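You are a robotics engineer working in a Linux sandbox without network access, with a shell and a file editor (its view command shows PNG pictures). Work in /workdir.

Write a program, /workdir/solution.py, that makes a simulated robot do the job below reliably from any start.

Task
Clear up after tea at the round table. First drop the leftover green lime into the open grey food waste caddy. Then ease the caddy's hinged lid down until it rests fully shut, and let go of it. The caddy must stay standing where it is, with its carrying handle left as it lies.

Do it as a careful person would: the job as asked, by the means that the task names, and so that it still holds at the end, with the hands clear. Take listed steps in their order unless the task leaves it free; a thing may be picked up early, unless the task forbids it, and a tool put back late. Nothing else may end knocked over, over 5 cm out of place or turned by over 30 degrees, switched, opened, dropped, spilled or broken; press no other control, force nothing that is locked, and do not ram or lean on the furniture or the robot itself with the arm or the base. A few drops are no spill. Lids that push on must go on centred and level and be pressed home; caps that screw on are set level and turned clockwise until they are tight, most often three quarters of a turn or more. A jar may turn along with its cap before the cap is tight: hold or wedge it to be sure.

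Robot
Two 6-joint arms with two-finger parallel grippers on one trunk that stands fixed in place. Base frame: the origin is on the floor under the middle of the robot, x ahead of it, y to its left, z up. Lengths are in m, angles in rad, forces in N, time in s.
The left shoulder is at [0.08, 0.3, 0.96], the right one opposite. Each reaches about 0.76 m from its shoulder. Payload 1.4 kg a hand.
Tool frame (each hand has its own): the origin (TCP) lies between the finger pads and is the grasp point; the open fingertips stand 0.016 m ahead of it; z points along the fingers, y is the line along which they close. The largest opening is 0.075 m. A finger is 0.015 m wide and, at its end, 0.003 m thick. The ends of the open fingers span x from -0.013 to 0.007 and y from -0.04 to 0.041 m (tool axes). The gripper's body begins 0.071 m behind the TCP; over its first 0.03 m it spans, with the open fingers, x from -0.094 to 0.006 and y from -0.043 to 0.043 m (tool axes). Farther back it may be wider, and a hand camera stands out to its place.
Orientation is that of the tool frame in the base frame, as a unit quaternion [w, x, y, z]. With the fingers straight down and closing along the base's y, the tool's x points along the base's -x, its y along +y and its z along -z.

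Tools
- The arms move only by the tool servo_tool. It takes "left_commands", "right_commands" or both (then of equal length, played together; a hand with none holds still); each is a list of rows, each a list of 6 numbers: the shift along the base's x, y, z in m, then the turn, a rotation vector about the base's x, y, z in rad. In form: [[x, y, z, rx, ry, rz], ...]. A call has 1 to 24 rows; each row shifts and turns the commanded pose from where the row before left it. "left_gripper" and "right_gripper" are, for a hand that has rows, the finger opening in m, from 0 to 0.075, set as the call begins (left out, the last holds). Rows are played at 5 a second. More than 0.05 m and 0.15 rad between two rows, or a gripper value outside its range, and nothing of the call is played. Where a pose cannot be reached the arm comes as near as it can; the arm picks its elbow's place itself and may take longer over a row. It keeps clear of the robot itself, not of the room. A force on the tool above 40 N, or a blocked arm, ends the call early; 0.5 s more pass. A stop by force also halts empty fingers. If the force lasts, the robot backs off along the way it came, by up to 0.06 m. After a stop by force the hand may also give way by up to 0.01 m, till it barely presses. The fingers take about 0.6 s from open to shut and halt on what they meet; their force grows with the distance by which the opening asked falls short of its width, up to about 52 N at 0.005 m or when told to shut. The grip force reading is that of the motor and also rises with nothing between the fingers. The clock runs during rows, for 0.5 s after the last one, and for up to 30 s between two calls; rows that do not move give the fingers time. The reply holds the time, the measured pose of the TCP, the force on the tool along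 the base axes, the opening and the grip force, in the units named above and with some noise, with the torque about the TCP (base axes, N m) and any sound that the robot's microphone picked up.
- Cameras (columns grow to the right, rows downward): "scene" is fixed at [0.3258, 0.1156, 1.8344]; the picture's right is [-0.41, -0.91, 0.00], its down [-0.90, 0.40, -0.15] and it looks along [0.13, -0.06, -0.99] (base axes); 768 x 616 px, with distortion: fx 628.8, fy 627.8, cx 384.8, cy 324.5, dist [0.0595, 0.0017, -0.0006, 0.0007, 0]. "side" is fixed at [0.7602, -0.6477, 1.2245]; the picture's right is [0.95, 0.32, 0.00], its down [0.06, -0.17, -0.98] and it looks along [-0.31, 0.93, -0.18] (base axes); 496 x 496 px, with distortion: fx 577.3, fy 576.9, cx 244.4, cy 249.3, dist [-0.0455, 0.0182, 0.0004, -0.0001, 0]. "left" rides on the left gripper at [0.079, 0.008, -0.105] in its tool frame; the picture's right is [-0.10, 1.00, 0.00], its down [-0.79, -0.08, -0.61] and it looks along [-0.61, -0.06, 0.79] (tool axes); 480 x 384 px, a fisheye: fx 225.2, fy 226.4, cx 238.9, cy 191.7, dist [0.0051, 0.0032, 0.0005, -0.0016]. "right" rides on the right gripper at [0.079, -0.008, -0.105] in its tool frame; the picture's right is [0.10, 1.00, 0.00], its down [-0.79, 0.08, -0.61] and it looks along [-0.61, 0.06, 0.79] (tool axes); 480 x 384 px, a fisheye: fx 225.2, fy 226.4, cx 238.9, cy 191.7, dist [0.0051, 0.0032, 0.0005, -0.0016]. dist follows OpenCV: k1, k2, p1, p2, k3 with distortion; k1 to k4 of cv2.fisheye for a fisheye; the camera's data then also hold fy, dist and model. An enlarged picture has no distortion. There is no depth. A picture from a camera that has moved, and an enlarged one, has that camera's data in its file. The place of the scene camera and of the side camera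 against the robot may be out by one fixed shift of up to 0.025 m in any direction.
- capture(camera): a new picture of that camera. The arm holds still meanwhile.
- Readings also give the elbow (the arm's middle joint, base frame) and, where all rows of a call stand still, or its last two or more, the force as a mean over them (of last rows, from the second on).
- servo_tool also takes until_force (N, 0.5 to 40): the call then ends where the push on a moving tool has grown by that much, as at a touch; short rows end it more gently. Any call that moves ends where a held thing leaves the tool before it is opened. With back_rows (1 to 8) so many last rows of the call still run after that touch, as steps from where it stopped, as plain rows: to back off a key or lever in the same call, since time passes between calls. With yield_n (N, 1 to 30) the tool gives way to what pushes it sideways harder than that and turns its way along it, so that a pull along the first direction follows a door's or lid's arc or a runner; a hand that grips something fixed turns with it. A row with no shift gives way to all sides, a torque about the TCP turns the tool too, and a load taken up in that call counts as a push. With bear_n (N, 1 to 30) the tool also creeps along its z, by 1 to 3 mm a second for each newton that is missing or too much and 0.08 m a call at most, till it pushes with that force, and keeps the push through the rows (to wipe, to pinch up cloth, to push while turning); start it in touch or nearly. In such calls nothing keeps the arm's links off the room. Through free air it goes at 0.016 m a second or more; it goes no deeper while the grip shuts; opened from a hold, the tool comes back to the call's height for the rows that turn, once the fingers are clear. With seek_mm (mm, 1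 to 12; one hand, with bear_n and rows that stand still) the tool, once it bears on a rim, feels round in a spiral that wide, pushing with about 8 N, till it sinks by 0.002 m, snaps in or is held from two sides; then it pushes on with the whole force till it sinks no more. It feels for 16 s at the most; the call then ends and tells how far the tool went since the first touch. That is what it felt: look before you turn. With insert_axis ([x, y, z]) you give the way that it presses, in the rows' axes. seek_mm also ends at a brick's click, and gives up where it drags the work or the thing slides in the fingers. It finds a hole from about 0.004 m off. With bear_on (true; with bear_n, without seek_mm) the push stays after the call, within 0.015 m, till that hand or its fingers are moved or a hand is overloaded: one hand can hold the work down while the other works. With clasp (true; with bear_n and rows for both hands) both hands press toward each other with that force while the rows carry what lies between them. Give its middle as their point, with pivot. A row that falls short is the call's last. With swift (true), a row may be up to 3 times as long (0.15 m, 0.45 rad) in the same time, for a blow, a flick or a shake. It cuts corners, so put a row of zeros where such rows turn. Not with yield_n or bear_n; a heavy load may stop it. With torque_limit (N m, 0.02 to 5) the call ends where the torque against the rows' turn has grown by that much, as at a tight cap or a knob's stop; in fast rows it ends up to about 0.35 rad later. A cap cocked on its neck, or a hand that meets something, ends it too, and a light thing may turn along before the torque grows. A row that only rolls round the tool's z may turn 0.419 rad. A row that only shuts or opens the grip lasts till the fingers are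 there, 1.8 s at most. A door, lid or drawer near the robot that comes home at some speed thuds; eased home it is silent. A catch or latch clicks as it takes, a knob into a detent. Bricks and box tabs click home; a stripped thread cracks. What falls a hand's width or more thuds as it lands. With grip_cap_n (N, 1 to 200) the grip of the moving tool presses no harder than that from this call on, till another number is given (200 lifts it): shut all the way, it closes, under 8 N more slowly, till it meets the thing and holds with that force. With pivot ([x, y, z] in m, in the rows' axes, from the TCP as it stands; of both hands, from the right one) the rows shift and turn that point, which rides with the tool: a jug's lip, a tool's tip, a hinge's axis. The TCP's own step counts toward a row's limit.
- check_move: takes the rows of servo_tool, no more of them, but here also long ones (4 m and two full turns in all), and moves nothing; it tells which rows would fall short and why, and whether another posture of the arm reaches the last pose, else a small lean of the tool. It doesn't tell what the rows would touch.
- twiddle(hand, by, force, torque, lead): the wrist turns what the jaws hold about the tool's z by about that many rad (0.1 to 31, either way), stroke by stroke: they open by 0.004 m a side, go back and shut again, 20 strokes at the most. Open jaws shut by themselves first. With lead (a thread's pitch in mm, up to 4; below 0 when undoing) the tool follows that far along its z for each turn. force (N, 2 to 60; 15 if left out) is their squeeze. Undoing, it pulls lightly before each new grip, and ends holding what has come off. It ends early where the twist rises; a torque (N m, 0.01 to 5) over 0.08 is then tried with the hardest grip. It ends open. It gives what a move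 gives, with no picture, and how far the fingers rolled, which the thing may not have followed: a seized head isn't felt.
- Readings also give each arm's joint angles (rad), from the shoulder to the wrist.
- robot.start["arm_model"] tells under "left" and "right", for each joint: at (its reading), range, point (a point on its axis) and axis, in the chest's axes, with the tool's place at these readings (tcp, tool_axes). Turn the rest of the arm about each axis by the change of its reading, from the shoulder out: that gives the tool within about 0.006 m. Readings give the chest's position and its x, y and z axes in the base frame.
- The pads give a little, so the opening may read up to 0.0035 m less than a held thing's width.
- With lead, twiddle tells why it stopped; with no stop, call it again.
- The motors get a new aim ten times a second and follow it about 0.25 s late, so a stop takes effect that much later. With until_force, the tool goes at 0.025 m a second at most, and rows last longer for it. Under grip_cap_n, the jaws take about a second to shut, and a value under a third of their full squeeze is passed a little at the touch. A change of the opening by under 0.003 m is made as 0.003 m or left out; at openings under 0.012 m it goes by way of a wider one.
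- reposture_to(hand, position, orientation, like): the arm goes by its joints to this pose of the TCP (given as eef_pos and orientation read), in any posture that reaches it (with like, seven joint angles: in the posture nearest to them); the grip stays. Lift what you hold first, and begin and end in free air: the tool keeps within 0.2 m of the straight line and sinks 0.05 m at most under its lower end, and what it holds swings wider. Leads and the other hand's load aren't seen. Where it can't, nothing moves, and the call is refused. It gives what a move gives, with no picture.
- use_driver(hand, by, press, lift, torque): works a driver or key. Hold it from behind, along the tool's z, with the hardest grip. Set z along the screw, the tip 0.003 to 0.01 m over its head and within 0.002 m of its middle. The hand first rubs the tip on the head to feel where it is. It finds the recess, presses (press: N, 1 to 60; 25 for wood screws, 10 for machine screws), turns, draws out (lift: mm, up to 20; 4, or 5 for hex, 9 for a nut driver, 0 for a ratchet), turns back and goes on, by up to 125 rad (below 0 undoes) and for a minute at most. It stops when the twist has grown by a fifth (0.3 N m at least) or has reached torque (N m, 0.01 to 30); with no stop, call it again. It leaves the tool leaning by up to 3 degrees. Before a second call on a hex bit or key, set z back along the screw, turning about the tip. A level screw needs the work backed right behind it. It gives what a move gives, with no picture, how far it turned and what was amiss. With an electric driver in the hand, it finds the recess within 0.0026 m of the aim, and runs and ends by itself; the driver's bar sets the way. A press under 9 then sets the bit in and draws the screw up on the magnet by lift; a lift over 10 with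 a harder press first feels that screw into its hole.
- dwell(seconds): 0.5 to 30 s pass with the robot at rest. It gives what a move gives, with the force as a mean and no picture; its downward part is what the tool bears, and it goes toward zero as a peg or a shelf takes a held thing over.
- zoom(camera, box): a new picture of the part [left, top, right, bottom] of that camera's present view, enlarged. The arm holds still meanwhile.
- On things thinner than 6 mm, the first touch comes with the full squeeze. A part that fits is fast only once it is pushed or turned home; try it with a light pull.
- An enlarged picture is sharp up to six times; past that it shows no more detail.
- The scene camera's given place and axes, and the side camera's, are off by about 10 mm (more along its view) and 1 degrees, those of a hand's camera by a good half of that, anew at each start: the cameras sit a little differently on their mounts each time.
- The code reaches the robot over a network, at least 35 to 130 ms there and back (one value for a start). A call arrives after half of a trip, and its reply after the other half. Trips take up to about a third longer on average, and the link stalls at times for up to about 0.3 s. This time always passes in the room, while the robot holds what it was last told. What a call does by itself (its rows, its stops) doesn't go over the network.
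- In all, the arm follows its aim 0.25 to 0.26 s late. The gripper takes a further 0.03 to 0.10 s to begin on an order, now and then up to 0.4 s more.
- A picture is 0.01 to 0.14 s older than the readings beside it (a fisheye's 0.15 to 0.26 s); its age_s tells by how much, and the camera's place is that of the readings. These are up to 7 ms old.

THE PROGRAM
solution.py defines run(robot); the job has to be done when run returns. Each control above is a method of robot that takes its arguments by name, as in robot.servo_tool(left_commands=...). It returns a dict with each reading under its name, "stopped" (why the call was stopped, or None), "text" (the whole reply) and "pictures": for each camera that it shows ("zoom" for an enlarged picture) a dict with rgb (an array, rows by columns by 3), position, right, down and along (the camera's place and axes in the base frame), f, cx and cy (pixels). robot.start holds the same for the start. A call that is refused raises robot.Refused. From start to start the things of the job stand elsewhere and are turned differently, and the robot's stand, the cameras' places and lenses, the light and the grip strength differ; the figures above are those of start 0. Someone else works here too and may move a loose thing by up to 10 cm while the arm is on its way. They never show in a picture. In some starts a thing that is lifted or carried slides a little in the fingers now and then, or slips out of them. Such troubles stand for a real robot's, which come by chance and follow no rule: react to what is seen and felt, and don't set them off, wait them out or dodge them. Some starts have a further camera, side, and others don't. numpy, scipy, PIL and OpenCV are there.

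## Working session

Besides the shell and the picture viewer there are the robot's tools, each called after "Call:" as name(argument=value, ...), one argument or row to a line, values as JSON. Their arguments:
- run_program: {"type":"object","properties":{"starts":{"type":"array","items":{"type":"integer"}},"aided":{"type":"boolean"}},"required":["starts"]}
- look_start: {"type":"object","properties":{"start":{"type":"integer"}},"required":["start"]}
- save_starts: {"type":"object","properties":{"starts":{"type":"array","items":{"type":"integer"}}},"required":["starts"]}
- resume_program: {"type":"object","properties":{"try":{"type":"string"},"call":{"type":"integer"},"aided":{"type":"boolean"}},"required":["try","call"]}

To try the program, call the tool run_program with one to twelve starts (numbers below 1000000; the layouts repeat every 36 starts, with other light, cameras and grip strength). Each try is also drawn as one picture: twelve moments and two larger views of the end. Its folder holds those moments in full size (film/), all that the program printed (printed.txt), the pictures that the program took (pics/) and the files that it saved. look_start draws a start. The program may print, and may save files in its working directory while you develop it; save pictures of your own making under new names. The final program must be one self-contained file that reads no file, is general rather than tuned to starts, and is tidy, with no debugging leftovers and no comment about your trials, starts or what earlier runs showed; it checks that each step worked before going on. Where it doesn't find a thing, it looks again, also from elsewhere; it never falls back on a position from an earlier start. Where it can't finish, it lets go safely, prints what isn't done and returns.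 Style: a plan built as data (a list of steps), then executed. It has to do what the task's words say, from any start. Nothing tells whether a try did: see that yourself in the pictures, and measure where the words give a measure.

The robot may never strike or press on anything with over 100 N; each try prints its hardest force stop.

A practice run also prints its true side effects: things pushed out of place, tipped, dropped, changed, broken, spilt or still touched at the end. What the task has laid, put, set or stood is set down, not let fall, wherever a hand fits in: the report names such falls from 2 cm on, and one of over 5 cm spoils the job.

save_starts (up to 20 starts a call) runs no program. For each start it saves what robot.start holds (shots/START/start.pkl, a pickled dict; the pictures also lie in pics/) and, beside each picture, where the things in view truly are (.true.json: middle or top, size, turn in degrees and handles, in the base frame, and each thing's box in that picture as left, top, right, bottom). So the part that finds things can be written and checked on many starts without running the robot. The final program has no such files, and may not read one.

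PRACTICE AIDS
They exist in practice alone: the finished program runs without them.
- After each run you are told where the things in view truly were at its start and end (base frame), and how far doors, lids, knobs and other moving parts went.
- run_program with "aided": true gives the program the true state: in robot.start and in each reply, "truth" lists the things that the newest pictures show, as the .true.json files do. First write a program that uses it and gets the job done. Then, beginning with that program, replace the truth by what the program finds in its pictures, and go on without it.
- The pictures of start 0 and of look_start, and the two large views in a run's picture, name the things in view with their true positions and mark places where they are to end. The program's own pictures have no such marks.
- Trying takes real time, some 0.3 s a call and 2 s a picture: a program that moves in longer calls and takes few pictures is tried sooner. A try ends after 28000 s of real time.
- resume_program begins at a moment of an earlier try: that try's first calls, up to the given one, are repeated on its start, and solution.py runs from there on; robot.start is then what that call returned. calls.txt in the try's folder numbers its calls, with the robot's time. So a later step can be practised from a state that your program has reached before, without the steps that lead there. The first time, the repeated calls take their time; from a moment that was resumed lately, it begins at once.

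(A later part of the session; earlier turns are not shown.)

```bash
cd /workdir; cat src/50_job.py src/60_steps.py
```

```text
# ---------------------------------------------------------------- looking and moving

GRIP_FORCE, LIME_WIDTHS = 25, (0.034, 0.064)
REST_SHIFT = np.array([-0.04, 0.05, 0.0])
PRESS_FORCES = (5, 7, 9, 12, 15, 19, 24)
# Places for a hand's camera and what it looks at, in the caddy's frame.
HIGH_LOOKOUTS = [([-0.24, y, 0.54], [0, 0, 0.15]) for y in (0.25, -0.25)]
LIME_LOOKOUTS = [([0, -0.01, 0.36], [0, 0, 0])] + [
    ([0.25 * x, 0.28 * y, 0.3], [0.2 * x, 0.2 * y, 0]) for x, y in [(-1, 0), (0, 1), (1, 0), (0, -1)]]


def tool_rows(hand, joints):
    """The tool's shifts and turns from each set of joint angles to the next."""
    places, axes = forward(hand, joints)
    return np.hstack([np.diff(places, axis=0), turn_between(axes[:-1], axes[1:])])


def row_sizes(rows, step):
    return np.maximum(np.linalg.norm(rows[:, :3], axis=1), np.linalg.norm(rows[:, 3:], axis=1) / 3.6) / step


class Job:
    """The robot, and what is known so far."""

    def __init__(self, robot):
        self.robot, self.reading, self.estimate = robot, robot.start, Estimate()
        self.last_look = {hand: read_joints(robot.start, hand) for hand in HANDS}
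        self.rest, self.mounts, self.cups = {}, {}, []
        for hand, side in HANDS.items():
            place, axes = forward(hand, read_joints(robot.start, hand))
            self.rest[hand] = inverse(hand, place + REST_SHIFT * [1, side, 1], axes)[0]
        self.lime_lies = self.carrying = self.lid_in_hand = self.clicked = False
        self.mishaps = dict.fromkeys(HANDS, 0)
        self.drag = {hand: np.zeros(6) for hand in HANDS}
        self.hand = self.grasp = self.hold = None

    @property
    def x(self):
        return self.estimate.x

    def call(self, control, **arguments):
        reply = control(**arguments)
        self.reading = {**self.reading, **reply}
        self.clicked = self.clicked or "click" in str(reply.get("heard"))
        return self.reading

    def joints(self, hand):
        return read_joints(self.reading, hand) + self.x[SLACK[hand]]

    def opening(self, hand):
        return self.reading[hand + "_opening"]

    def holds_lime(self):
        return LIME_WIDTHS[0] < self.opening(self.hand) < LIME_WIDTHS[1]

    def look(self, camera):
        if camera in HANDS:
            self.call(self.robot.dwell, seconds=0.5)
        reply = self.call(self.robot.capture, camera=camera)
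        if camera in HANDS:
            q = read_joints(reply, camera)
            self.estimate.loosen(SLACK[camera], 0.12 * DEG + 0.005 * np.abs(q - self.last_look[camera]).max())
            self.last_look[camera] = q
            self.mounts.setdefault(camera, hand_mount(reply, camera))
        return View(camera, reply, self.mounts.get(camera))

    def check_caddy(self, hand):
        """Refine the estimate by the caddy in a new picture of this hand's, and tell whether it matched."""
        return self.estimate.check_caddy(self.look(hand))

    def tie_in(self, view):
        """Correct a hand's place by the lime, where both its camera and the overhead one show that."""
        if self.estimate.spot_lime(self.look("scene")):
            self.estimate.spot_lime(view, unmoved=True)

    def caddy_stayed(self):
        """Search for the caddy anew from above, and tell whether it still stands about where it did."""
        before = self.x.copy()
        self.estimate.spot_caddy(self.look("scene"))
        return caddy_shift(before, self.x) < 0.015

    def look_around(self, spot, lookouts):
        """Look from above, then with a hand's camera from each lookout, until spot finds its thing."""
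        if spot(self.look("scene")):
            return True
        for eye, target in lookouts:
            try:
                hand, lookout = self.choose(lambda planner: planner.lookout(eye, np.array(target)))
                self.take_over(hand)
                self.travel(hand, lookout_pose(hand, self.x, lookout))
            except Failed:
                continue
            if spot(self.look(hand)) or spot(self.look("scene")):
                return True
        return False

    def planner(self, hand, other_at_rest=False):
        other = next(name for name in HANDS if name != hand)
        q = self.rest[other] + self.x[SLACK[other]] if other_at_rest else self.joints(other)
        return Planner(hand, self.joints(hand), self.estimate, self.cups, arm_balls(other, q, FULLY_OPEN), self.lime_lies)

    def plans(self, plan):
        """The merit and the parameters of doing something, for each hand that can."""
        plans = {hand: plan(self.planner(hand, other_at_rest=True)) for hand in HANDS}
        return {hand: plans[hand] for hand in HANDS if np.isfinite(plans[hand][0])}

    def choose(self, plan):
        """The hand that does something best, and its parameters. The one in use is preferred, till it fails."""
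        plans = self.plans(plan)
        if not plans:
            raise Failed("neither hand gets there without touching something")
        hand = max(plans, key=lambda name: plans[name][0] + 0.2 * (name == self.hand) - 0.15 * self.mishaps[name])
        return hand, plans[hand][1]

    def take_over(self, hand):
        """Make this the hand in use; the other one goes back to rest."""
        if self.hand not in (None, hand):
            self.travel(self.hand, forward(self.hand, self.rest[self.hand] + self.x[SLACK[self.hand]]))
        self.hand = hand

    def send(self, hand, rows):
        """Play rows, end at rest, and see that nothing stopped the arm and that it has kept its load."""
        rows = np.vstack([rows, np.zeros(6)])
        for call in np.array_split(rows, (len(rows) + 23) // 24):
            self.call(self.robot.servo_tool, **{hand + "_commands": call.tolist()})
            if self.carrying and not self.holds_lime():
                raise Failed("the lime has slipped out")
            if self.reading["stopped"]:
                raise Failed(self.reading["stopped"])

    def play(self, hand, path, step):
        """Shift the commanded pose as along these joint angles, leading each joint by its friction."""
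        fine = np.vstack([np.linspace(start, end, 30) for start, end in zip(path, path[1:])])
        work = np.cumsum(row_sizes(tool_rows(hand, fine), step) + 1e-9)
        marks = np.cumsum([0, 0.5] + [1] * int(work[-1]) + [0.5])
        joints = np.column_stack([np.interp(marks / marks[-1] * work[-1], np.append(0, work), q) for q in fine.T])
        drags = [self.drag[hand]]
        for change in np.diff(joints, axis=0):
            drags.append(np.clip(drags[-1] + 2 * change, -FRICTION, FRICTION))
        self.drag[hand], rows = drags[-1], tool_rows(hand, joints + drags)
        parts = np.ceil(row_sizes(rows, 0.041) + 1e-9).astype(int)
        self.send(hand, (rows / parts[:, None]).repeat(parts, 0))

    def push_down(self, hand, force):
        """With the fingertips in touch, load the soft joints until they press with this force, and unload them."""
        q = read_joints(self.reading, hand)
        places, axes = forward(hand, q + 1e-4 * np.vstack([np.zeros(6), np.eye(6)]))
        heights = (places + axes @ FINGERTIP)[:, 2]
        give = (heights[0] - heights[1:]) / 1e-4 / STIFFNESS
        self.send(hand, tool_rows(hand, q + np.outer(np.interp(range(24), [0, 12, 15, 23], [0, force, force, 0]), give)))

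    def miss(self, hand, joints):
        """How far the tool is from its pose at these read joint angles; a turn counts as a shift."""
        row = tool_rows(hand, np.array([read_joints(self.reading, hand), joints]))[0]
        return max(np.linalg.norm(row[:3]), 0.1 * np.linalg.norm(row[3:]))

    def move(self, hand, joints, step=0.035, within=0.02):
        """Go through these true joint angles, then correct until the tool is about that near the last."""
        path = np.atleast_2d(joints) - self.x[SLACK[hand]]
        self.play(hand, [read_joints(self.reading, hand), *path], step)
        for most in (0.05, 0.025, 0.025):
            if not within < self.miss(hand, path[-1]) < most:
                break
            now = read_joints(self.reading, hand)
            self.play(hand, [now, now + 0.8 * (path[-1] - now)], step)
        if self.miss(hand, path[-1]) > within + 0.01:
            raise Failed(f"the {hand} arm did not get where it was sent")

    def follow(self, hand, poses, step=0.012, within=0.02):
        self.move(hand, inverse(hand, *poses)[0], step, within)

    def travel(self, hand, pose, within=0.02):
        self.move(hand, self.planner(hand).route(pose, self.opening(hand), self.carrying)[1:], within=within)

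    def draw_back(self, hand, distance, rise=0.0, step=0.012):
        place, axes = forward(hand, self.joints(hand))
        self.follow(hand, (np.linspace(place, place - distance * axes[:, 2] + rise * UP, 4)[1:], axes), step)

    def set_jaws(self, hand, opening, rows=4):
        if abs(opening - self.opening(hand)) > 0.002:
            self.call(self.robot.servo_tool, grip_cap_n=GRIP_FORCE,
                      **{hand + "_commands": [[0.0] * 6] * rows, hand + "_gripper": opening})


# ---------------------------------------------------------------- the steps

def make_room(job):
    """Draw both hands back and outward, out of the way of the lid and of the overhead camera."""
    for hand in HANDS:
        job.move(hand, job.rest[hand] + job.x[SLACK[hand]])


def find_caddy(job):
    """Find the caddy and the cups, and tie the hands' cameras in."""
    views = [job.look(hand) for hand in HANDS]
    for view in views:
        job.estimate.absorb(view, finger_outline, 0.45)
    if not job.look_around(job.estimate.spot_caddy, HIGH_LOOKOUTS):
        raise Failed("the caddy is not in sight")
    for view in views:
        job.tie_in(view)
    for view in views:
        job.estimate.check_caddy(view, least=GOOD_MATCH)


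def lime_is_inside(job):
    return beyond_rim(to_caddy(job.x, job.x[LIME])) < -0.02


def find_lime(job):
    job.lime_lies = job.look_around(job.estimate.spot_lime, LIME_LOOKOUTS)
    if not job.lime_lies:
        raise Failed("the lime is not in sight")


def lime_stayed(job):
    """Measure the lime with the hand's camera, and tell whether it still lies about where it did."""
    before, view = job.x[LIME], job.look(job.hand)
    job.tie_in(view)
    job.estimate.check_caddy(view)
    return job.estimate.spot_lime(view) and np.linalg.norm(job.x[LIME] - before) < 0.025


def approach_lime(job, hand, jaws):
    """Bring the open fingers to just short of the lime, measuring it on the way."""
    job.take_over(hand)
    job.travel(hand, grasp_pose(hand, job.x, job.grasp, STAND_OFF))
    job.set_jaws(hand, jaws)
    if not lime_stayed(job) or not job.caddy_stayed():
        raise Failed("things are no longer where they were")
    job.follow(hand, grasp_pose(hand, job.x, job.grasp, np.array([STAND_OFF - 0.01, 0.04])), within=0.004)
    if not lime_stayed(job):
        raise Failed("the lime is no longer where it was")
    gaps = job.planner(hand).gaps(inverse(hand, *grasp_pose(hand, job.x, job.grasp))[0], jaws)
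    if min(gap.min() for name, gap in gaps.items() if name not in ("table", "lime")) < -0.002:
        raise Failed("the hand has no room round the lime")


def grip_lime(job):
    job.set_jaws(job.hand, 0.0, rows=7)
    if not job.holds_lime():
        job.set_jaws(job.hand, FULLY_OPEN)
        raise Failed("the fingers missed the lime")
    job.carrying, job.lime_lies = True, False


def survey_table(job):
    if not job.carrying:
        job.caddy_stayed()
        job.cups = find_cups(job.look("scene"), job.x)
        find_lime(job)


def draw_lime_near(job):
    """Where only the fingertips get to the lime, draw it over the table to where the hand can take it."""
    if job.carrying or lime_is_inside(job) or job.plans(Planner.grasp):
        return
    hand, job.grasp = job.choose(Planner.pinch)
    approach_lime(job, hand, PINCH_JAWS)
    backs = np.linspace(0.035, 0.0, 36)
    places, axes = grasp_pose(hand, job.x, job.grasp, backs)
    joints, room = inverse(hand, places + 0.01 * UP, axes)
    last = np.count_nonzero(room > 0.04) - 1
    if last < 0 or backs[last] > 0.01:
        raise Failed("the lime lies out of reach")
    job.move(hand, joints[:last + 1], step=0.006, within=0.005)
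    job.follow(hand, (places[last] - 0.012 * UP, axes), step=0.005, within=0.05)
    grip_lime(job)
    places, axes = grasp_pose(hand, job.x, job.grasp, pull=np.linspace(0.02, PINCH_PULL, 5))
    job.follow(hand, (places + 0.008 * UP, axes))
    job.carrying = False
    job.set_jaws(hand, PINCH_JAWS)
    job.draw_back(hand, STAND_OFF)
    find_lime(job)


def pick_up_lime(job):
    if job.carrying or lime_is_inside(job):
        return
    hand, job.grasp = job.choose(Planner.fetch)
    approach_lime(job, hand, FULLY_OPEN)
    job.follow(hand, grasp_pose(hand, job.x, job.grasp, np.array([0.035, 0.0])), step=0.008, within=0.004)
    grip_lime(job)
    job.draw_back(hand, STAND_OFF, step=0.02)


def drop_lime(job):
    if not job.carrying:
        return
    merit, drop = job.planner(job.hand).drop()
    if np.isinf(merit):
        raise Failed("the hand cannot get over the caddy")
    job.travel(job.hand, drop_pose(job.hand, job.x, drop), within=0.01)
    if not job.caddy_stayed():
        raise Failed("the caddy is no longer where it was")
    job.carrying = False
    job.set_jaws(job.hand, FULLY_OPEN, rows=7)


def check_lime(job):
    find_lime(job)
    if not lime_is_inside(job):
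        raise Failed("the lime lies outside the caddy")
    job.lime_lies = False


def lid_is_down(job):
    """Look from above whether the lid stands open or lies on the caddy."""
    if not job.look_around(lambda view: job.estimate.spot_caddy(view, [LID_OPEN, LID_ON_CATCH]), HIGH_LOOKOUTS):
        raise Failed("the caddy is not in sight")
    return job.x[LID] < LID_LOW


def take_lid(job):
    """Put the jaws loosely round the edge of the open lid."""
    if job.hold is not None and lid_is_down(job):
        return
    hand, job.hold = job.choose(Planner.hold)
    job.take_over(hand)
    job.travel(hand, lid_pose(job.x, job.hold, job.x[LID], STAND_OFF))
    job.set_jaws(hand, FULLY_OPEN)
    if not job.caddy_stayed():
        raise Failed("the caddy is no longer where it was")
    seen = job.check_caddy(hand)
    job.follow(hand, lid_pose(job.x, job.hold, job.x[LID], np.array([STAND_OFF - 0.01, 0.045])), within=0.004)
    if not job.check_caddy(hand) and not seen:
        raise Failed("the hand's camera does not show the lid where it should be")
    job.follow(hand, lid_pose(job.x, job.hold, job.x[LID], np.array([0.04, 0.0])), within=0.003)
    job.set_jaws(hand, LID_JAWS)
    job.lid_in_hand = True


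def ease_lid(job):
    """Tip the lid over, carry it down on the lower finger, and slide that out just above the rim."""
    if not job.lid_in_hand:
        return
    hand, angle = job.hand, job.x[LID]
    for goal, step in [(60 * DEG, 0.008), (30 * DEG, 0.012), (LID_LOW, 0.008)]:
        job.follow(hand, lid_pose(job.x, job.hold, np.linspace(angle, goal, 7)[1:]), step)
        angle = goal
        job.estimate.assume(LID, job.planner(hand).lid_on_finger(job.joints(hand), LID_JAWS), 1.5 * DEG)
        job.check_caddy(hand)
    joints = inverse(hand, *lid_pose(job.x, job.hold, np.linspace(angle, LID_ON_CATCH, 40)))[0]
    above_rim = job.planner(hand).gaps(joints, LID_JAWS)["body"].min(1) > 0.003
    job.move(hand, joints[:max(1, np.cumprod(above_rim).sum())], step=0.004, within=0.004)
    job.estimate.assume(LID, LID_ON_CATCH, 1.5 * DEG)
    job.lid_in_hand = False
    job.draw_back(hand, 0.05, rise=0.006, step=0.007)
    if not lid_is_down(job):
        raise Failed("the lid has stayed open")


def press_lid(job):
    """Press on the lid's front with shut fingers, harder and harder, until its catch clicks."""
    if job.clicked:
        return
    hand, press = job.choose(Planner.press)
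    job.take_over(hand)
    job.set_jaws(hand, 0.0)
    job.travel(hand, press_pose(hand, job.x, press, 0.04))
    job.check_caddy(hand)
    job.follow(hand, press_pose(hand, job.x, press, np.array([0.035, 0.0])), step=0.008)
    for force in PRESS_FORCES:
        job.push_down(hand, force)
        if job.clicked:
            break
    job.draw_back(hand, 0.0, rise=0.05)
    if not job.clicked:
        raise Failed("the lid's catch did not click")


def clear_hands(job):
    job.take_over(None)
    if not lid_is_down(job):
        raise Failed("the lid does not look shut")


def let_go(job, for_good):
    """Free the hand after a step has failed.

    It keeps a lime that it holds, or at the very end puts it back. A lid that could fall is stood open again.
    """
    hand = job.hand
    if hand is None:
        return
    job.mishaps[hand] += 1
    job.carrying = job.carrying and job.holds_lime()
    if job.carrying and not for_good:
        return
    if job.carrying:
        job.travel(hand, grasp_pose(hand, job.x, job.grasp, STAND_OFF))
        job.follow(hand, grasp_pose(hand, job.x, job.grasp, np.array([0.04, 0.0])), step=0.008)
        job.carrying = False
        job.set_jaws(hand, FULLY_OPEN)
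    if job.lid_in_hand:
        job.lid_in_hand, angle = False, job.planner(hand).jaw_angle(job.joints(hand))
        job.estimate.assume(LID, LID_OPEN if angle > LID_LOW else LID_ON_CATCH, 2 * DEG)
        if angle > LID_LOW:
            job.follow(hand, lid_pose(job.x, job.hold, np.linspace(angle, LID_OPEN, 12)))
    place, axes = forward(hand, job.joints(hand))
    joints = inverse(hand, place - np.array([[0.0], [0.05]]) * axes[:, 2], axes)[0]
    here, back = job.planner(hand).clearance(joints, job.opening(hand))
    if here < min(back, AMPLE_GAP):
        job.draw_back(hand, 0.05)
    if for_good:
        job.take_over(None)


# Each step: its name, what does it, and the step from which to begin again where it fails.
PLAN = [
    ("make room", make_room, make_room),
    ("find the caddy", find_caddy, find_caddy),
    ("find the lime and the cups", survey_table, survey_table),
    ("bring the lime within reach", draw_lime_near, survey_table),
    ("pick up the lime", pick_up_lime, survey_table),
    ("drop the lime into the caddy", drop_lime, survey_table),
    ("see that the lime is in the caddy", check_lime, survey_table),
    ("take the lid by its edge", take_lid, take_lid),
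    ("ease the lid down", ease_lid, take_lid),
    ("press the lid home", press_lid, take_lid),
    ("take the hands clear", clear_hands, clear_hands),
]
MOST_TRIES = 6


def run(robot):
    job, steps = Job(robot), [step for _, step, _ in PLAN]
    at, failures = 0, [0] * len(PLAN)
    for _ in range(MOST_TRIES * len(PLAN) ** 2):
        name, step, again_from = PLAN[at]
        try:
            step(job)
            at += 1
        except (Failed, robot.Refused) as trouble:
            print(f"Could not {name}: {trouble}.")
            failures[at] += 1
            try:
                let_go(job, for_good=failures[at] == MOST_TRIES)
            except (Failed, robot.Refused) as trouble:
                print(f"Could not get the hand clear: {trouble}.")
            if failures[at] == MOST_TRIES:
                break
            at = steps.index(again_from)
        if at == len(PLAN):
            print("The lime is in the caddy, and the lid is shut.")
            return
    print("Not done: " + "; ".join(name for name, _, _ in PLAN[at:]) + ".")
```

```bash
cd /workdir; cat dev/debug.py dev/dataset.py dev/refit2.py dev/summ.py dev/build.sh dev/watchdog.py dev/ed.py
```

```text
# ---- practice instrumentation
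import time as _time, pickle as _pickle
np.set_printoptions(precision=3, suppress=True, linewidth=200)
_LOG = open('log.txt', 'w'); _N = [0]; _REC = []
def _log(*a): print(*a, file=_LOG, flush=True)
def _truth(r): return {t['name']: t for t in r.get('truth', [])}
_call = Job.call
def _c(self, control, **a):
    self.reading = {k: v for k, v in self.reading.items() if k != 'heard'}
    r = _call(self, control, **a); _N[0] += 1; T = _truth(r); h = self.hand or 'left'
    rows = a.get(h + '_commands')
    if 'seconds' in a and not r.get('heard'): return r
    _log(_N[0], 't%.1f' % r['clock'], a.get('camera') or ('rows%d d%s' % (len(rows), (np.sum(rows, 0)[:3] * 1000).round()) if rows else list(a)), h[0], np.array(r[h + '_eef_pos']), 'op', r[h + '_opening'], 'Fz', r[h + '_wrist_force'][2],
         'lid', T.get('food waste caddy lid', {}).get('now'), T.get('food waste caddy', {}).get('centre', ''), T.get('lime', {}).get('centre', ''), r.get('heard') or '', r['stopped'] or '', 'SHORT ' + r['text'].split('as the arm can')[-1][:130].replace('\n', ' ') if 'short' in r['text'] else '')
    return r
Job.call = _c
_bf = Estimate.best_fit; _last = [None]
def _b(self, *a, **k):
    _last[0] = _bf(self, *a, **k); return _last[0]
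Estimate.best_fit = _b
_ab = Estimate.absorb
def _a(self, view, outline, least, starts=None):
    x0, c0 = self.x.copy(), self.cov.copy(); ok = _ab(self, view, outline, least, starts); x = _last[0][0]; sh = ''
    if view.name in HANDS:
        tcp = lambda y: to_caddy(y, forward(view.name, view.joints[view.name] + y[SLACK[view.name]])[0])
        J = np.array([tcp(y) - tcp(self.x) for y in self.x + 1e-6 * np.eye(SIZE)]).T / 1e-6
        sh = 'tcp in caddy %s shift %s sd %s' % ((tcp(self.x) * 1000).round(), ((tcp(x) - tcp(x0)) * 1000).round(1), (np.sqrt(np.diag(J @ self.cov @ J.T)) * 1000).round(1))
    pl, al = outline(view, x)
    _log('   fit', view.name, outline.__name__[:5], ok, 'match %.2f n %d lid %.1f' % (_last[0][2], len(al), x[LID] / DEG), sh)
    if outline is caddy_outline:
        im = (255 * (np.asarray(view.lens['rgb'])[..., ::-1] / 255.) ** 0.7).astype('u1')
        if len(al):
            for u in view.project(x, pl(x)): cv2.circle(im, tuple(np.int32(u * 8)), 8, (0, 255, 0) if ok else (0, 0, 255), -1, cv2.LINE_AA, 3)
        cv2.putText(im, '%d %.2f' % (_N[0], _last[0][2]), (5, 22), 0, 0.7, (255, 255, 0), 2); cv2.imwrite('fit_%03d_%s.jpg' % (_N[0], view.name), im)
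    return ok
Estimate.absorb = _a
_sl = Estimate.spot_lime
def _s(self, view, **k):
    ok = _sl(self, view, **k); _log('   lime', view.name, ok, self.x[LIME], [(round(b[1], 3), round(b[2], 2)) for b in green_balls(view, self.x)][:4]); return ok
Estimate.spot_lime = _s
_ch = Job.choose
def _h(self, plan):
    def p(planner):
        out = plan(planner); _log('   plan', planner.hand, '%.2f' % out[0], out[1]); return out
    return _ch(self, p)
Job.choose = _h
_print = print
def print(*a, **k):
    _print(*a, **k)
    if 'file' not in k: _print('##', *a, file=_LOG, flush=True)

_mv = Job.play
def _m(self, hand, path, *a, **k):
    _mv(self, hand, path, *a, **k)
    _log('      err', ((forward(hand, read_joints(self.reading, hand))[0] - forward(hand, path[-1])[0]) * 1000).round(1), ((read_joints(self.reading, hand) - path[-1]) / DEG).round(1))
Job.play = _m
def _wrap(f):
    def g(job):
        _log('## step', f.__name__); f(job)
    return g
_W = {f: _wrap(f) for _, f, _ in PLAN}
PLAN = [(n, _W[f], _W[b]) for n, f, b in PLAN]

_STEP = ['']
_log0 = _log
def _log(*a):
    if a and a[0] == '## step': _STEP[0] = a[1]
    _log0(*a)
_cc = Estimate.check_caddy
def _k(self, view, *a, **k):
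    x0, c0 = self.x.copy(), self.cov.copy(); ok = _cc(self, view, *a, **k)
    _pickle.dump(dict(step=_STEP[0], x0=x0, cov0=c0, x=self.x.copy(), cov=self.cov.copy(), name=view.name, lens=view.lens, mount=view.mount, joints=view.joints, opening=view.opening, ok=ok), open('chk_%03d_%s.pkl' % (_N[0], view.name), 'wb'))
    return ok
Estimate.check_caddy = _k
exec(open('/workdir/dev/common.py').read())
import re
def mkview(name,lens,joints,opening,mount):
    r={'pictures':{name:lens}}
    for h,sd in HANDS.items():
        q=joints[h]; r[h+'_joint angles']=[-sd*q[0],q[1],0,q[2],q[3],np.pi/2-sd*q[4],-sd*q[5]]; r[h+'_opening']=opening[h]
    return View(name,r,mount)
def pictures(run):
    """all captures of a run, in order, with joints, truth and step"""
    s=int(run.split('start')[1]); d0=load(s%36); tc=true_caddy(true_things(s%36)); mounts={h:hand_mount(d0,h) for h in HANDS}
    files=[f for f in sorted(glob.glob('/workdir/runs/%s/pics/[0-9]*.json'%run)) if not os.path.basename(f).startswith('000') and 'true' not in f]
    out=[]; step=''; joints={h:read_joints(d0,h) for h in HANDS}; opening={h:0.075 for h in HANDS}; caddy=tc[:2]; lid=LID_OPEN
    for l in open('/workdir/runs/%s/log.txt'%run):
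        if l.startswith('## step'): step=l.split()[-1]
        m=re.match(r'(\d+) t[\d.]+ (.*?) ([lr]) \[(.*?)\] op (\S+) Fz \S+ lid (\S+) (\[.*?\])? ?(\[.*?\])?',l)
        if not m: continue
        opening['left' if m[3]=='l' else 'right']=float(m[5])
        if m[2] not in ('left','right','scene'): continue
        f=files.pop(0); assert f.endswith(m[2]+'.json'),(f,l)
        if m[6]!='None': lid=float(m[6])*DEG
        if m[7] and abs(eval(m[7])[2]-0.819)<0.003: caddy=eval(m[7])[:2]
        lens={k:(np.array(v) if isinstance(v,list) else v) for k,v in json.load(open(f)).items()}; h=m[2]
        if h in HANDS:
            axes=lens_axes(lens)@mounts[h][1].T; joints[h]=inverse(h,lens['position']-axes@mounts[h][0],axes)[0]
        out.append(dict(n=int(m[1]),name=h,step=step,file=f[:-4]+'png',lens=lens,joints=dict(joints),opening=dict(opening),mount=mounts.get(h),lid=lid,caddy=np.r_[caddy,tc[2]]))
    return out
def view_of(p):
    return mkview(p['name'],{**p['lens'],'rgb':cv2.imread(p['file'])[...,::-1].copy()},p['joints'],p['opening'],p['mount'])
RUNS=[os.path.basename(r) for r in sorted(glob.glob('/workdir/runs/0*_start*')) if (int(os.path.basename(r)[:3]) in (15,21,22,28,29) or os.path.basename(r) in ('026_start74','026_start76','026_start105','026_start100'))]
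exec(open('/workdir/dev/dataset.py').read())
cv2.setNumThreads(1)
for run in RUNS[int(sys.argv[1])::2]:
    if os.path.exists('runs/'+run+'/refit2.pkl'): continue
    t=time.time(); P=[p for p in pictures(run) if p['name'] in HANDS]; res=[]; base=Estimate(); last={}
    for h in HANDS: base.absorb(view_of([p for p in P if p['name']==h][0]),finger_outline,0.45)
    for p in P:
        v=view_of(p); h=p['name']; E=copy.deepcopy(base)
        E.assume(CADDY,p['caddy'],[0.0005,0.0005,0.4*DEG]); E.assume(TABLE,TABLE_Z,0.0005); E.assume(LID,p['lid'],0.3*DEG)
        E.cov[np.ix_(MOUNT[h],MOUNT[h])]*=1e-3
        E.assume(SLACK[h],E.x[SLACK[h]],np.array([1,1.2,1.5,2,2,2.5])*DEG)
        free=E.free_for(v,caddy_outline); doubt=E.doubt(v,caddy_outline); K=np.linalg.inv(doubt); fits=[]
        if len(caddy_outline(v,E.x)[1])<45: continue
        centres=[E.x.copy()]
        if h in last: centres.append(E.x.copy()); centres[-1][SLACK[h]]=last[h]
        def merit(f): c=(f[0]-E.x)[free]; return f[2]-0.001*c@K@c
        for rnd in range(3):
            for c in centres:
                for st in [c]+likely_starts(v,c,doubt*(0.8,0.3,0.08)[rnd],caddy_outline,free,7): fits.append(snap(v,st,E.x,K,caddy_outline,free,(4,3,2)))
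            centres=[max(fits,key=merit)[0]]
        x,told,m=snap(v,centres[0],E.x,K,caddy_outline,free,(3,2,2))
        if m>0.55: last[h]=x[SLACK[h]]
        res.append(dict(n=p['n'],name=h,step=p['step'],q=p['joints'][h],x=x,told=told,g=K@(x-E.x)[free],free=free,m=m,count=len(caddy_outline(v,x)[1]),lid=p['lid'],caddy=p['caddy']))
    pickle.dump((base.x,base.cov,res),open('runs/'+run+'/refit2.pkl','wb'))
    print(run,' '.join('%s%.0f'%(r['name'][0],100*r['m']) for r in res),'%.0fs'%(time.time()-t),flush=True)
import sys,re,glob
for d in sorted(glob.glob('/workdir/runs/%s_start*'%sys.argv[1]),key=lambda s:int(s.split('start')[-1])):
    L=open(d+'/log.txt').read().split('\n'); out=[]; step=''; lids=[]; fits={}; cad=None; n=0; fz=0
    for l in L:
        if l.startswith('## step'): step=l.split()[-1][:5]; continue
        if l.startswith('##'):
            if 'is shut' not in l: out.append('<'+l[3:70]+'>')
            continue
        m=re.match(r'\s+fit (\w+) caddy (\w+) match ([\d.]+) n (\d+)',l)
        if m: fits[(n,m[1])]=m[1][0]+('' if m[2]=='True' else '!')+m[3][2:]; continue
        m=re.match(r'(\d+) t[\d.]+ (.*?) [lr] \[.*?\] op (\S+) Fz (\S+) lid (\S+) (\[.*?\])? ?(\[.*?\])?(.*)',l)
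        if not m: continue
        n=int(m[1])
        if m[5]!='None' and step=='ease_' and (not lids or abs(lids[-1]-float(m[5]))>0.2): lids.append(float(m[5]))
        if step=='press': fz=max(fz,abs(float(m[4])))
        if m[6]:
            c=eval(m[6])
            if cad and max(abs(c[0]-cad[0]),abs(c[1]-cad[1]))>0.0015: out.append('%d:%s caddy moved %.0f,%.0f'%(n,step,1000*(c[0]-cad[0]),1000*(c[1]-cad[1])))
            cad=c
        if m[8].strip(): out.append('%d:%s %s'%(n,step,m[8].strip()[:40]))
    print(d.split('/')[-1][4:],'|',' '.join(fits.values()),'| lid',*lids,'| Fz',fz,'|','; '.join(out))
#!/bin/bash
cd /workdir
if [ "$1" = final ]; then cat src/[0-9]*.py > solution.py; else cat dev/watchdog.py src/[0-9]*.py dev/debug.py $1 > solution.py; fi
python -c "import ast;ast.parse(open('solution.py').read())"
import faulthandler as _fh, sys as _sys
_fh.dump_traceback_later(900, exit=True, file=open('watchdog.txt','w'))
def sub(f, a, b):
    s = open(f).read(); assert s.count(a) == 1, (f, a, s.count(a)); open(f, 'w').write(s.replace(a, b))
def cut(f, a, z, b):
    s = open(f).read(); assert s.count(a) == 1, (f, a, s.count(a)); i = s.index(a); j = s.index(z, i); open(f, 'w').write(s[:i] + b + s[j:])
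H, A, V, P, J, S = ['/workdir/src/%s.py' % n for n in ('10_head', '20_arm', '30_vision', '40_plan', '50_job', '60_steps')]
```

```bash
cd /workdir; cp -r src /tmp/src_029; dev/build.sh final; wc solution.py; grep -n "truth\|while \|open(" solution.py | head
```

```text
 1387  8208 68000 solution.py
```

Call:
run_program(
  starts=[1009,1025,1020],
)

```text
start 1009: the program ran to its end; ended at 132 s after 71 calls; force stops 0; side effects: none; picture: runs/030_start1009/film.png
truly, at the start (base frame, m): lime middle [0.472, 0.072, 0.744], turned 65.0 degrees; food waste caddy middle [0.565, -0.146, 0.819], turned -117.0 degrees; food waste caddy lid middle [0.681, -0.207, 1.004], turned to 108.0 degrees (shut 0.0, open 108.0); food waste caddy handle middle [0.648, -0.19, 0.878], turned to -94.0 degrees (shut -94.0, open 94.0); cornflower teacup middle [0.778, -0.259, 0.754], turned -59.0 degrees
truly, at the end (base frame, m): lime middle [0.551, -0.091, 0.749], turned 68.0 degrees; food waste caddy middle [0.569, -0.144, 0.819], turned -117.0 degrees; food waste caddy lid middle [0.568, -0.143, 0.92], turned to -0.0 degrees (shut 0.0, open 108.0); food waste caddy handle middle [0.652, -0.187, 0.878], turned to -94.0 degrees (shut -94.0, open 94.0); cloth-bound book middle [0.057, -0.627, 1.0], turned 134.0 degrees; cloth-bound book middle [0.024, -0.594, 0.995], turned 137.0 degrees; cloth-bound book middle [0.087, -0.66, 1.006], turned 134.0 degrees; cloth-bound book middle [0.121, -0.691, 1.011], turned 134.0 degrees
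truly, parts that move: food waste caddy lid turns from 0 (shut) to 108 (open) degrees: 108 at the start, -0 to 108 on the way, -0 at the end; food waste caddy handle turns from -94 (shut) to 94 (open) degrees: -94 at the start, -94 to -94 on the way, -94 at the end
Could not pick up the lime: things are no longer where they were.
The lime is in the caddy, and the lid is shut.

start 1025: the program ran to its end; ended at 125 s after 64 calls; force stops 0; side effects: none; picture: runs/030_start1025/film.png
truly, at the start (base frame, m): lime middle [0.451, 0.07, 0.744], turned -42.0 degrees; food waste caddy middle [0.593, -0.155, 0.819], turned 16.0 degrees; food waste caddy lid middle [0.558, -0.029, 1.004], turned to 108.0 degrees (shut 0.0, open 108.0); food waste caddy handle middle [0.568, -0.065, 0.878], turned to -94.0 degrees (shut -94.0, open 94.0); cornflower teacup middle [0.784, -0.265, 0.754], turned -59.0 degrees
truly, at the end (base frame, m): lime middle [0.661, -0.181, 0.751], turned -178.0 degrees; food waste caddy middle [0.594, -0.157, 0.819], turned 16.0 degrees; food waste caddy lid middle [0.595, -0.158, 0.92], turned to -0.0 degrees (shut 0.0, open 108.0); food waste caddy handle middle [0.569, -0.067, 0.878], turned to -94.0 degrees (shut -94.0, open 94.0); cloth-bound book middle [0.057, -0.627, 1.0], turned 134.0 degrees; cloth-bound book middle [0.024, -0.594, 0.995], turned 137.0 degrees; cloth-bound book middle [0.087, -0.66, 1.006], turned 134.0 degrees; cloth-bound book middle [0.121, -0.691, 1.011], turned 134.0 degrees; cloth-bound book middle [0.153, -0.724, 1.017], turned 135.0 degrees
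truly, parts that move: food waste caddy lid turns from 0 (shut) to 108 (open) degrees: 108 at the start, -0 to 108 on the way, -0 at the end; food waste caddy handle turns from -94 (shut) to 94 (open) degrees: -94 at the start, -94 to -94 on the way, -94 at the end
The lime is in the caddy, and the lid is shut.

start 1020: the program ran to its end; ended at 132 s after 64 calls; force stops 0; side effects: none; picture: runs/030_start1020/film.png
truly, at the start (base frame, m): lime middle [0.371, 0.047, 0.744], turned -56.0 degrees; food waste caddy middle [0.56, -0.137, 0.819], turned -78.0 degrees; food waste caddy lid middle [0.688, -0.11, 1.004], turned to 108.0 degrees (shut 0.0, open 108.0); food waste caddy handle middle [0.652, -0.118, 0.878], turned to -94.0 degrees (shut -94.0, open 94.0); cornflower teacup middle [0.8, -0.206, 0.754], turned -59.0 degrees
truly, at the end (base frame, m): lime middle [0.59, -0.192, 0.751], turned 51.0 degrees; food waste caddy middle [0.561, -0.138, 0.819], turned -78.0 degrees; food waste caddy lid middle [0.56, -0.138, 0.92], turned to -0.0 degrees (shut 0.0, open 108.0); food waste caddy handle middle [0.652, -0.119, 0.878], turned to -94.0 degrees (shut -94.0, open 94.0); cloth-bound book middle [0.059, -0.63, 0.995], turned 137.0 degrees; cloth-bound book middle [0.092, -0.662, 1.0], turned 134.0 degrees; cloth-bound book middle [0.122, -0.695, 1.006], turned 134.0 degrees; cloth-bound book middle [0.156, -0.727, 1.011], turned 134.0 degrees
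truly, parts that move: food waste caddy lid turns from 0 (shut) to 108 (open) degrees: 108 at the start, -0 to 108 on the way, -0 at the end; food waste caddy handle turns from -94 (shut) to 94 (open) degrees: -94 at the start, -94 to -94 on the way, -94 at the end
The lime is in the caddy, and the lid is shut.
```

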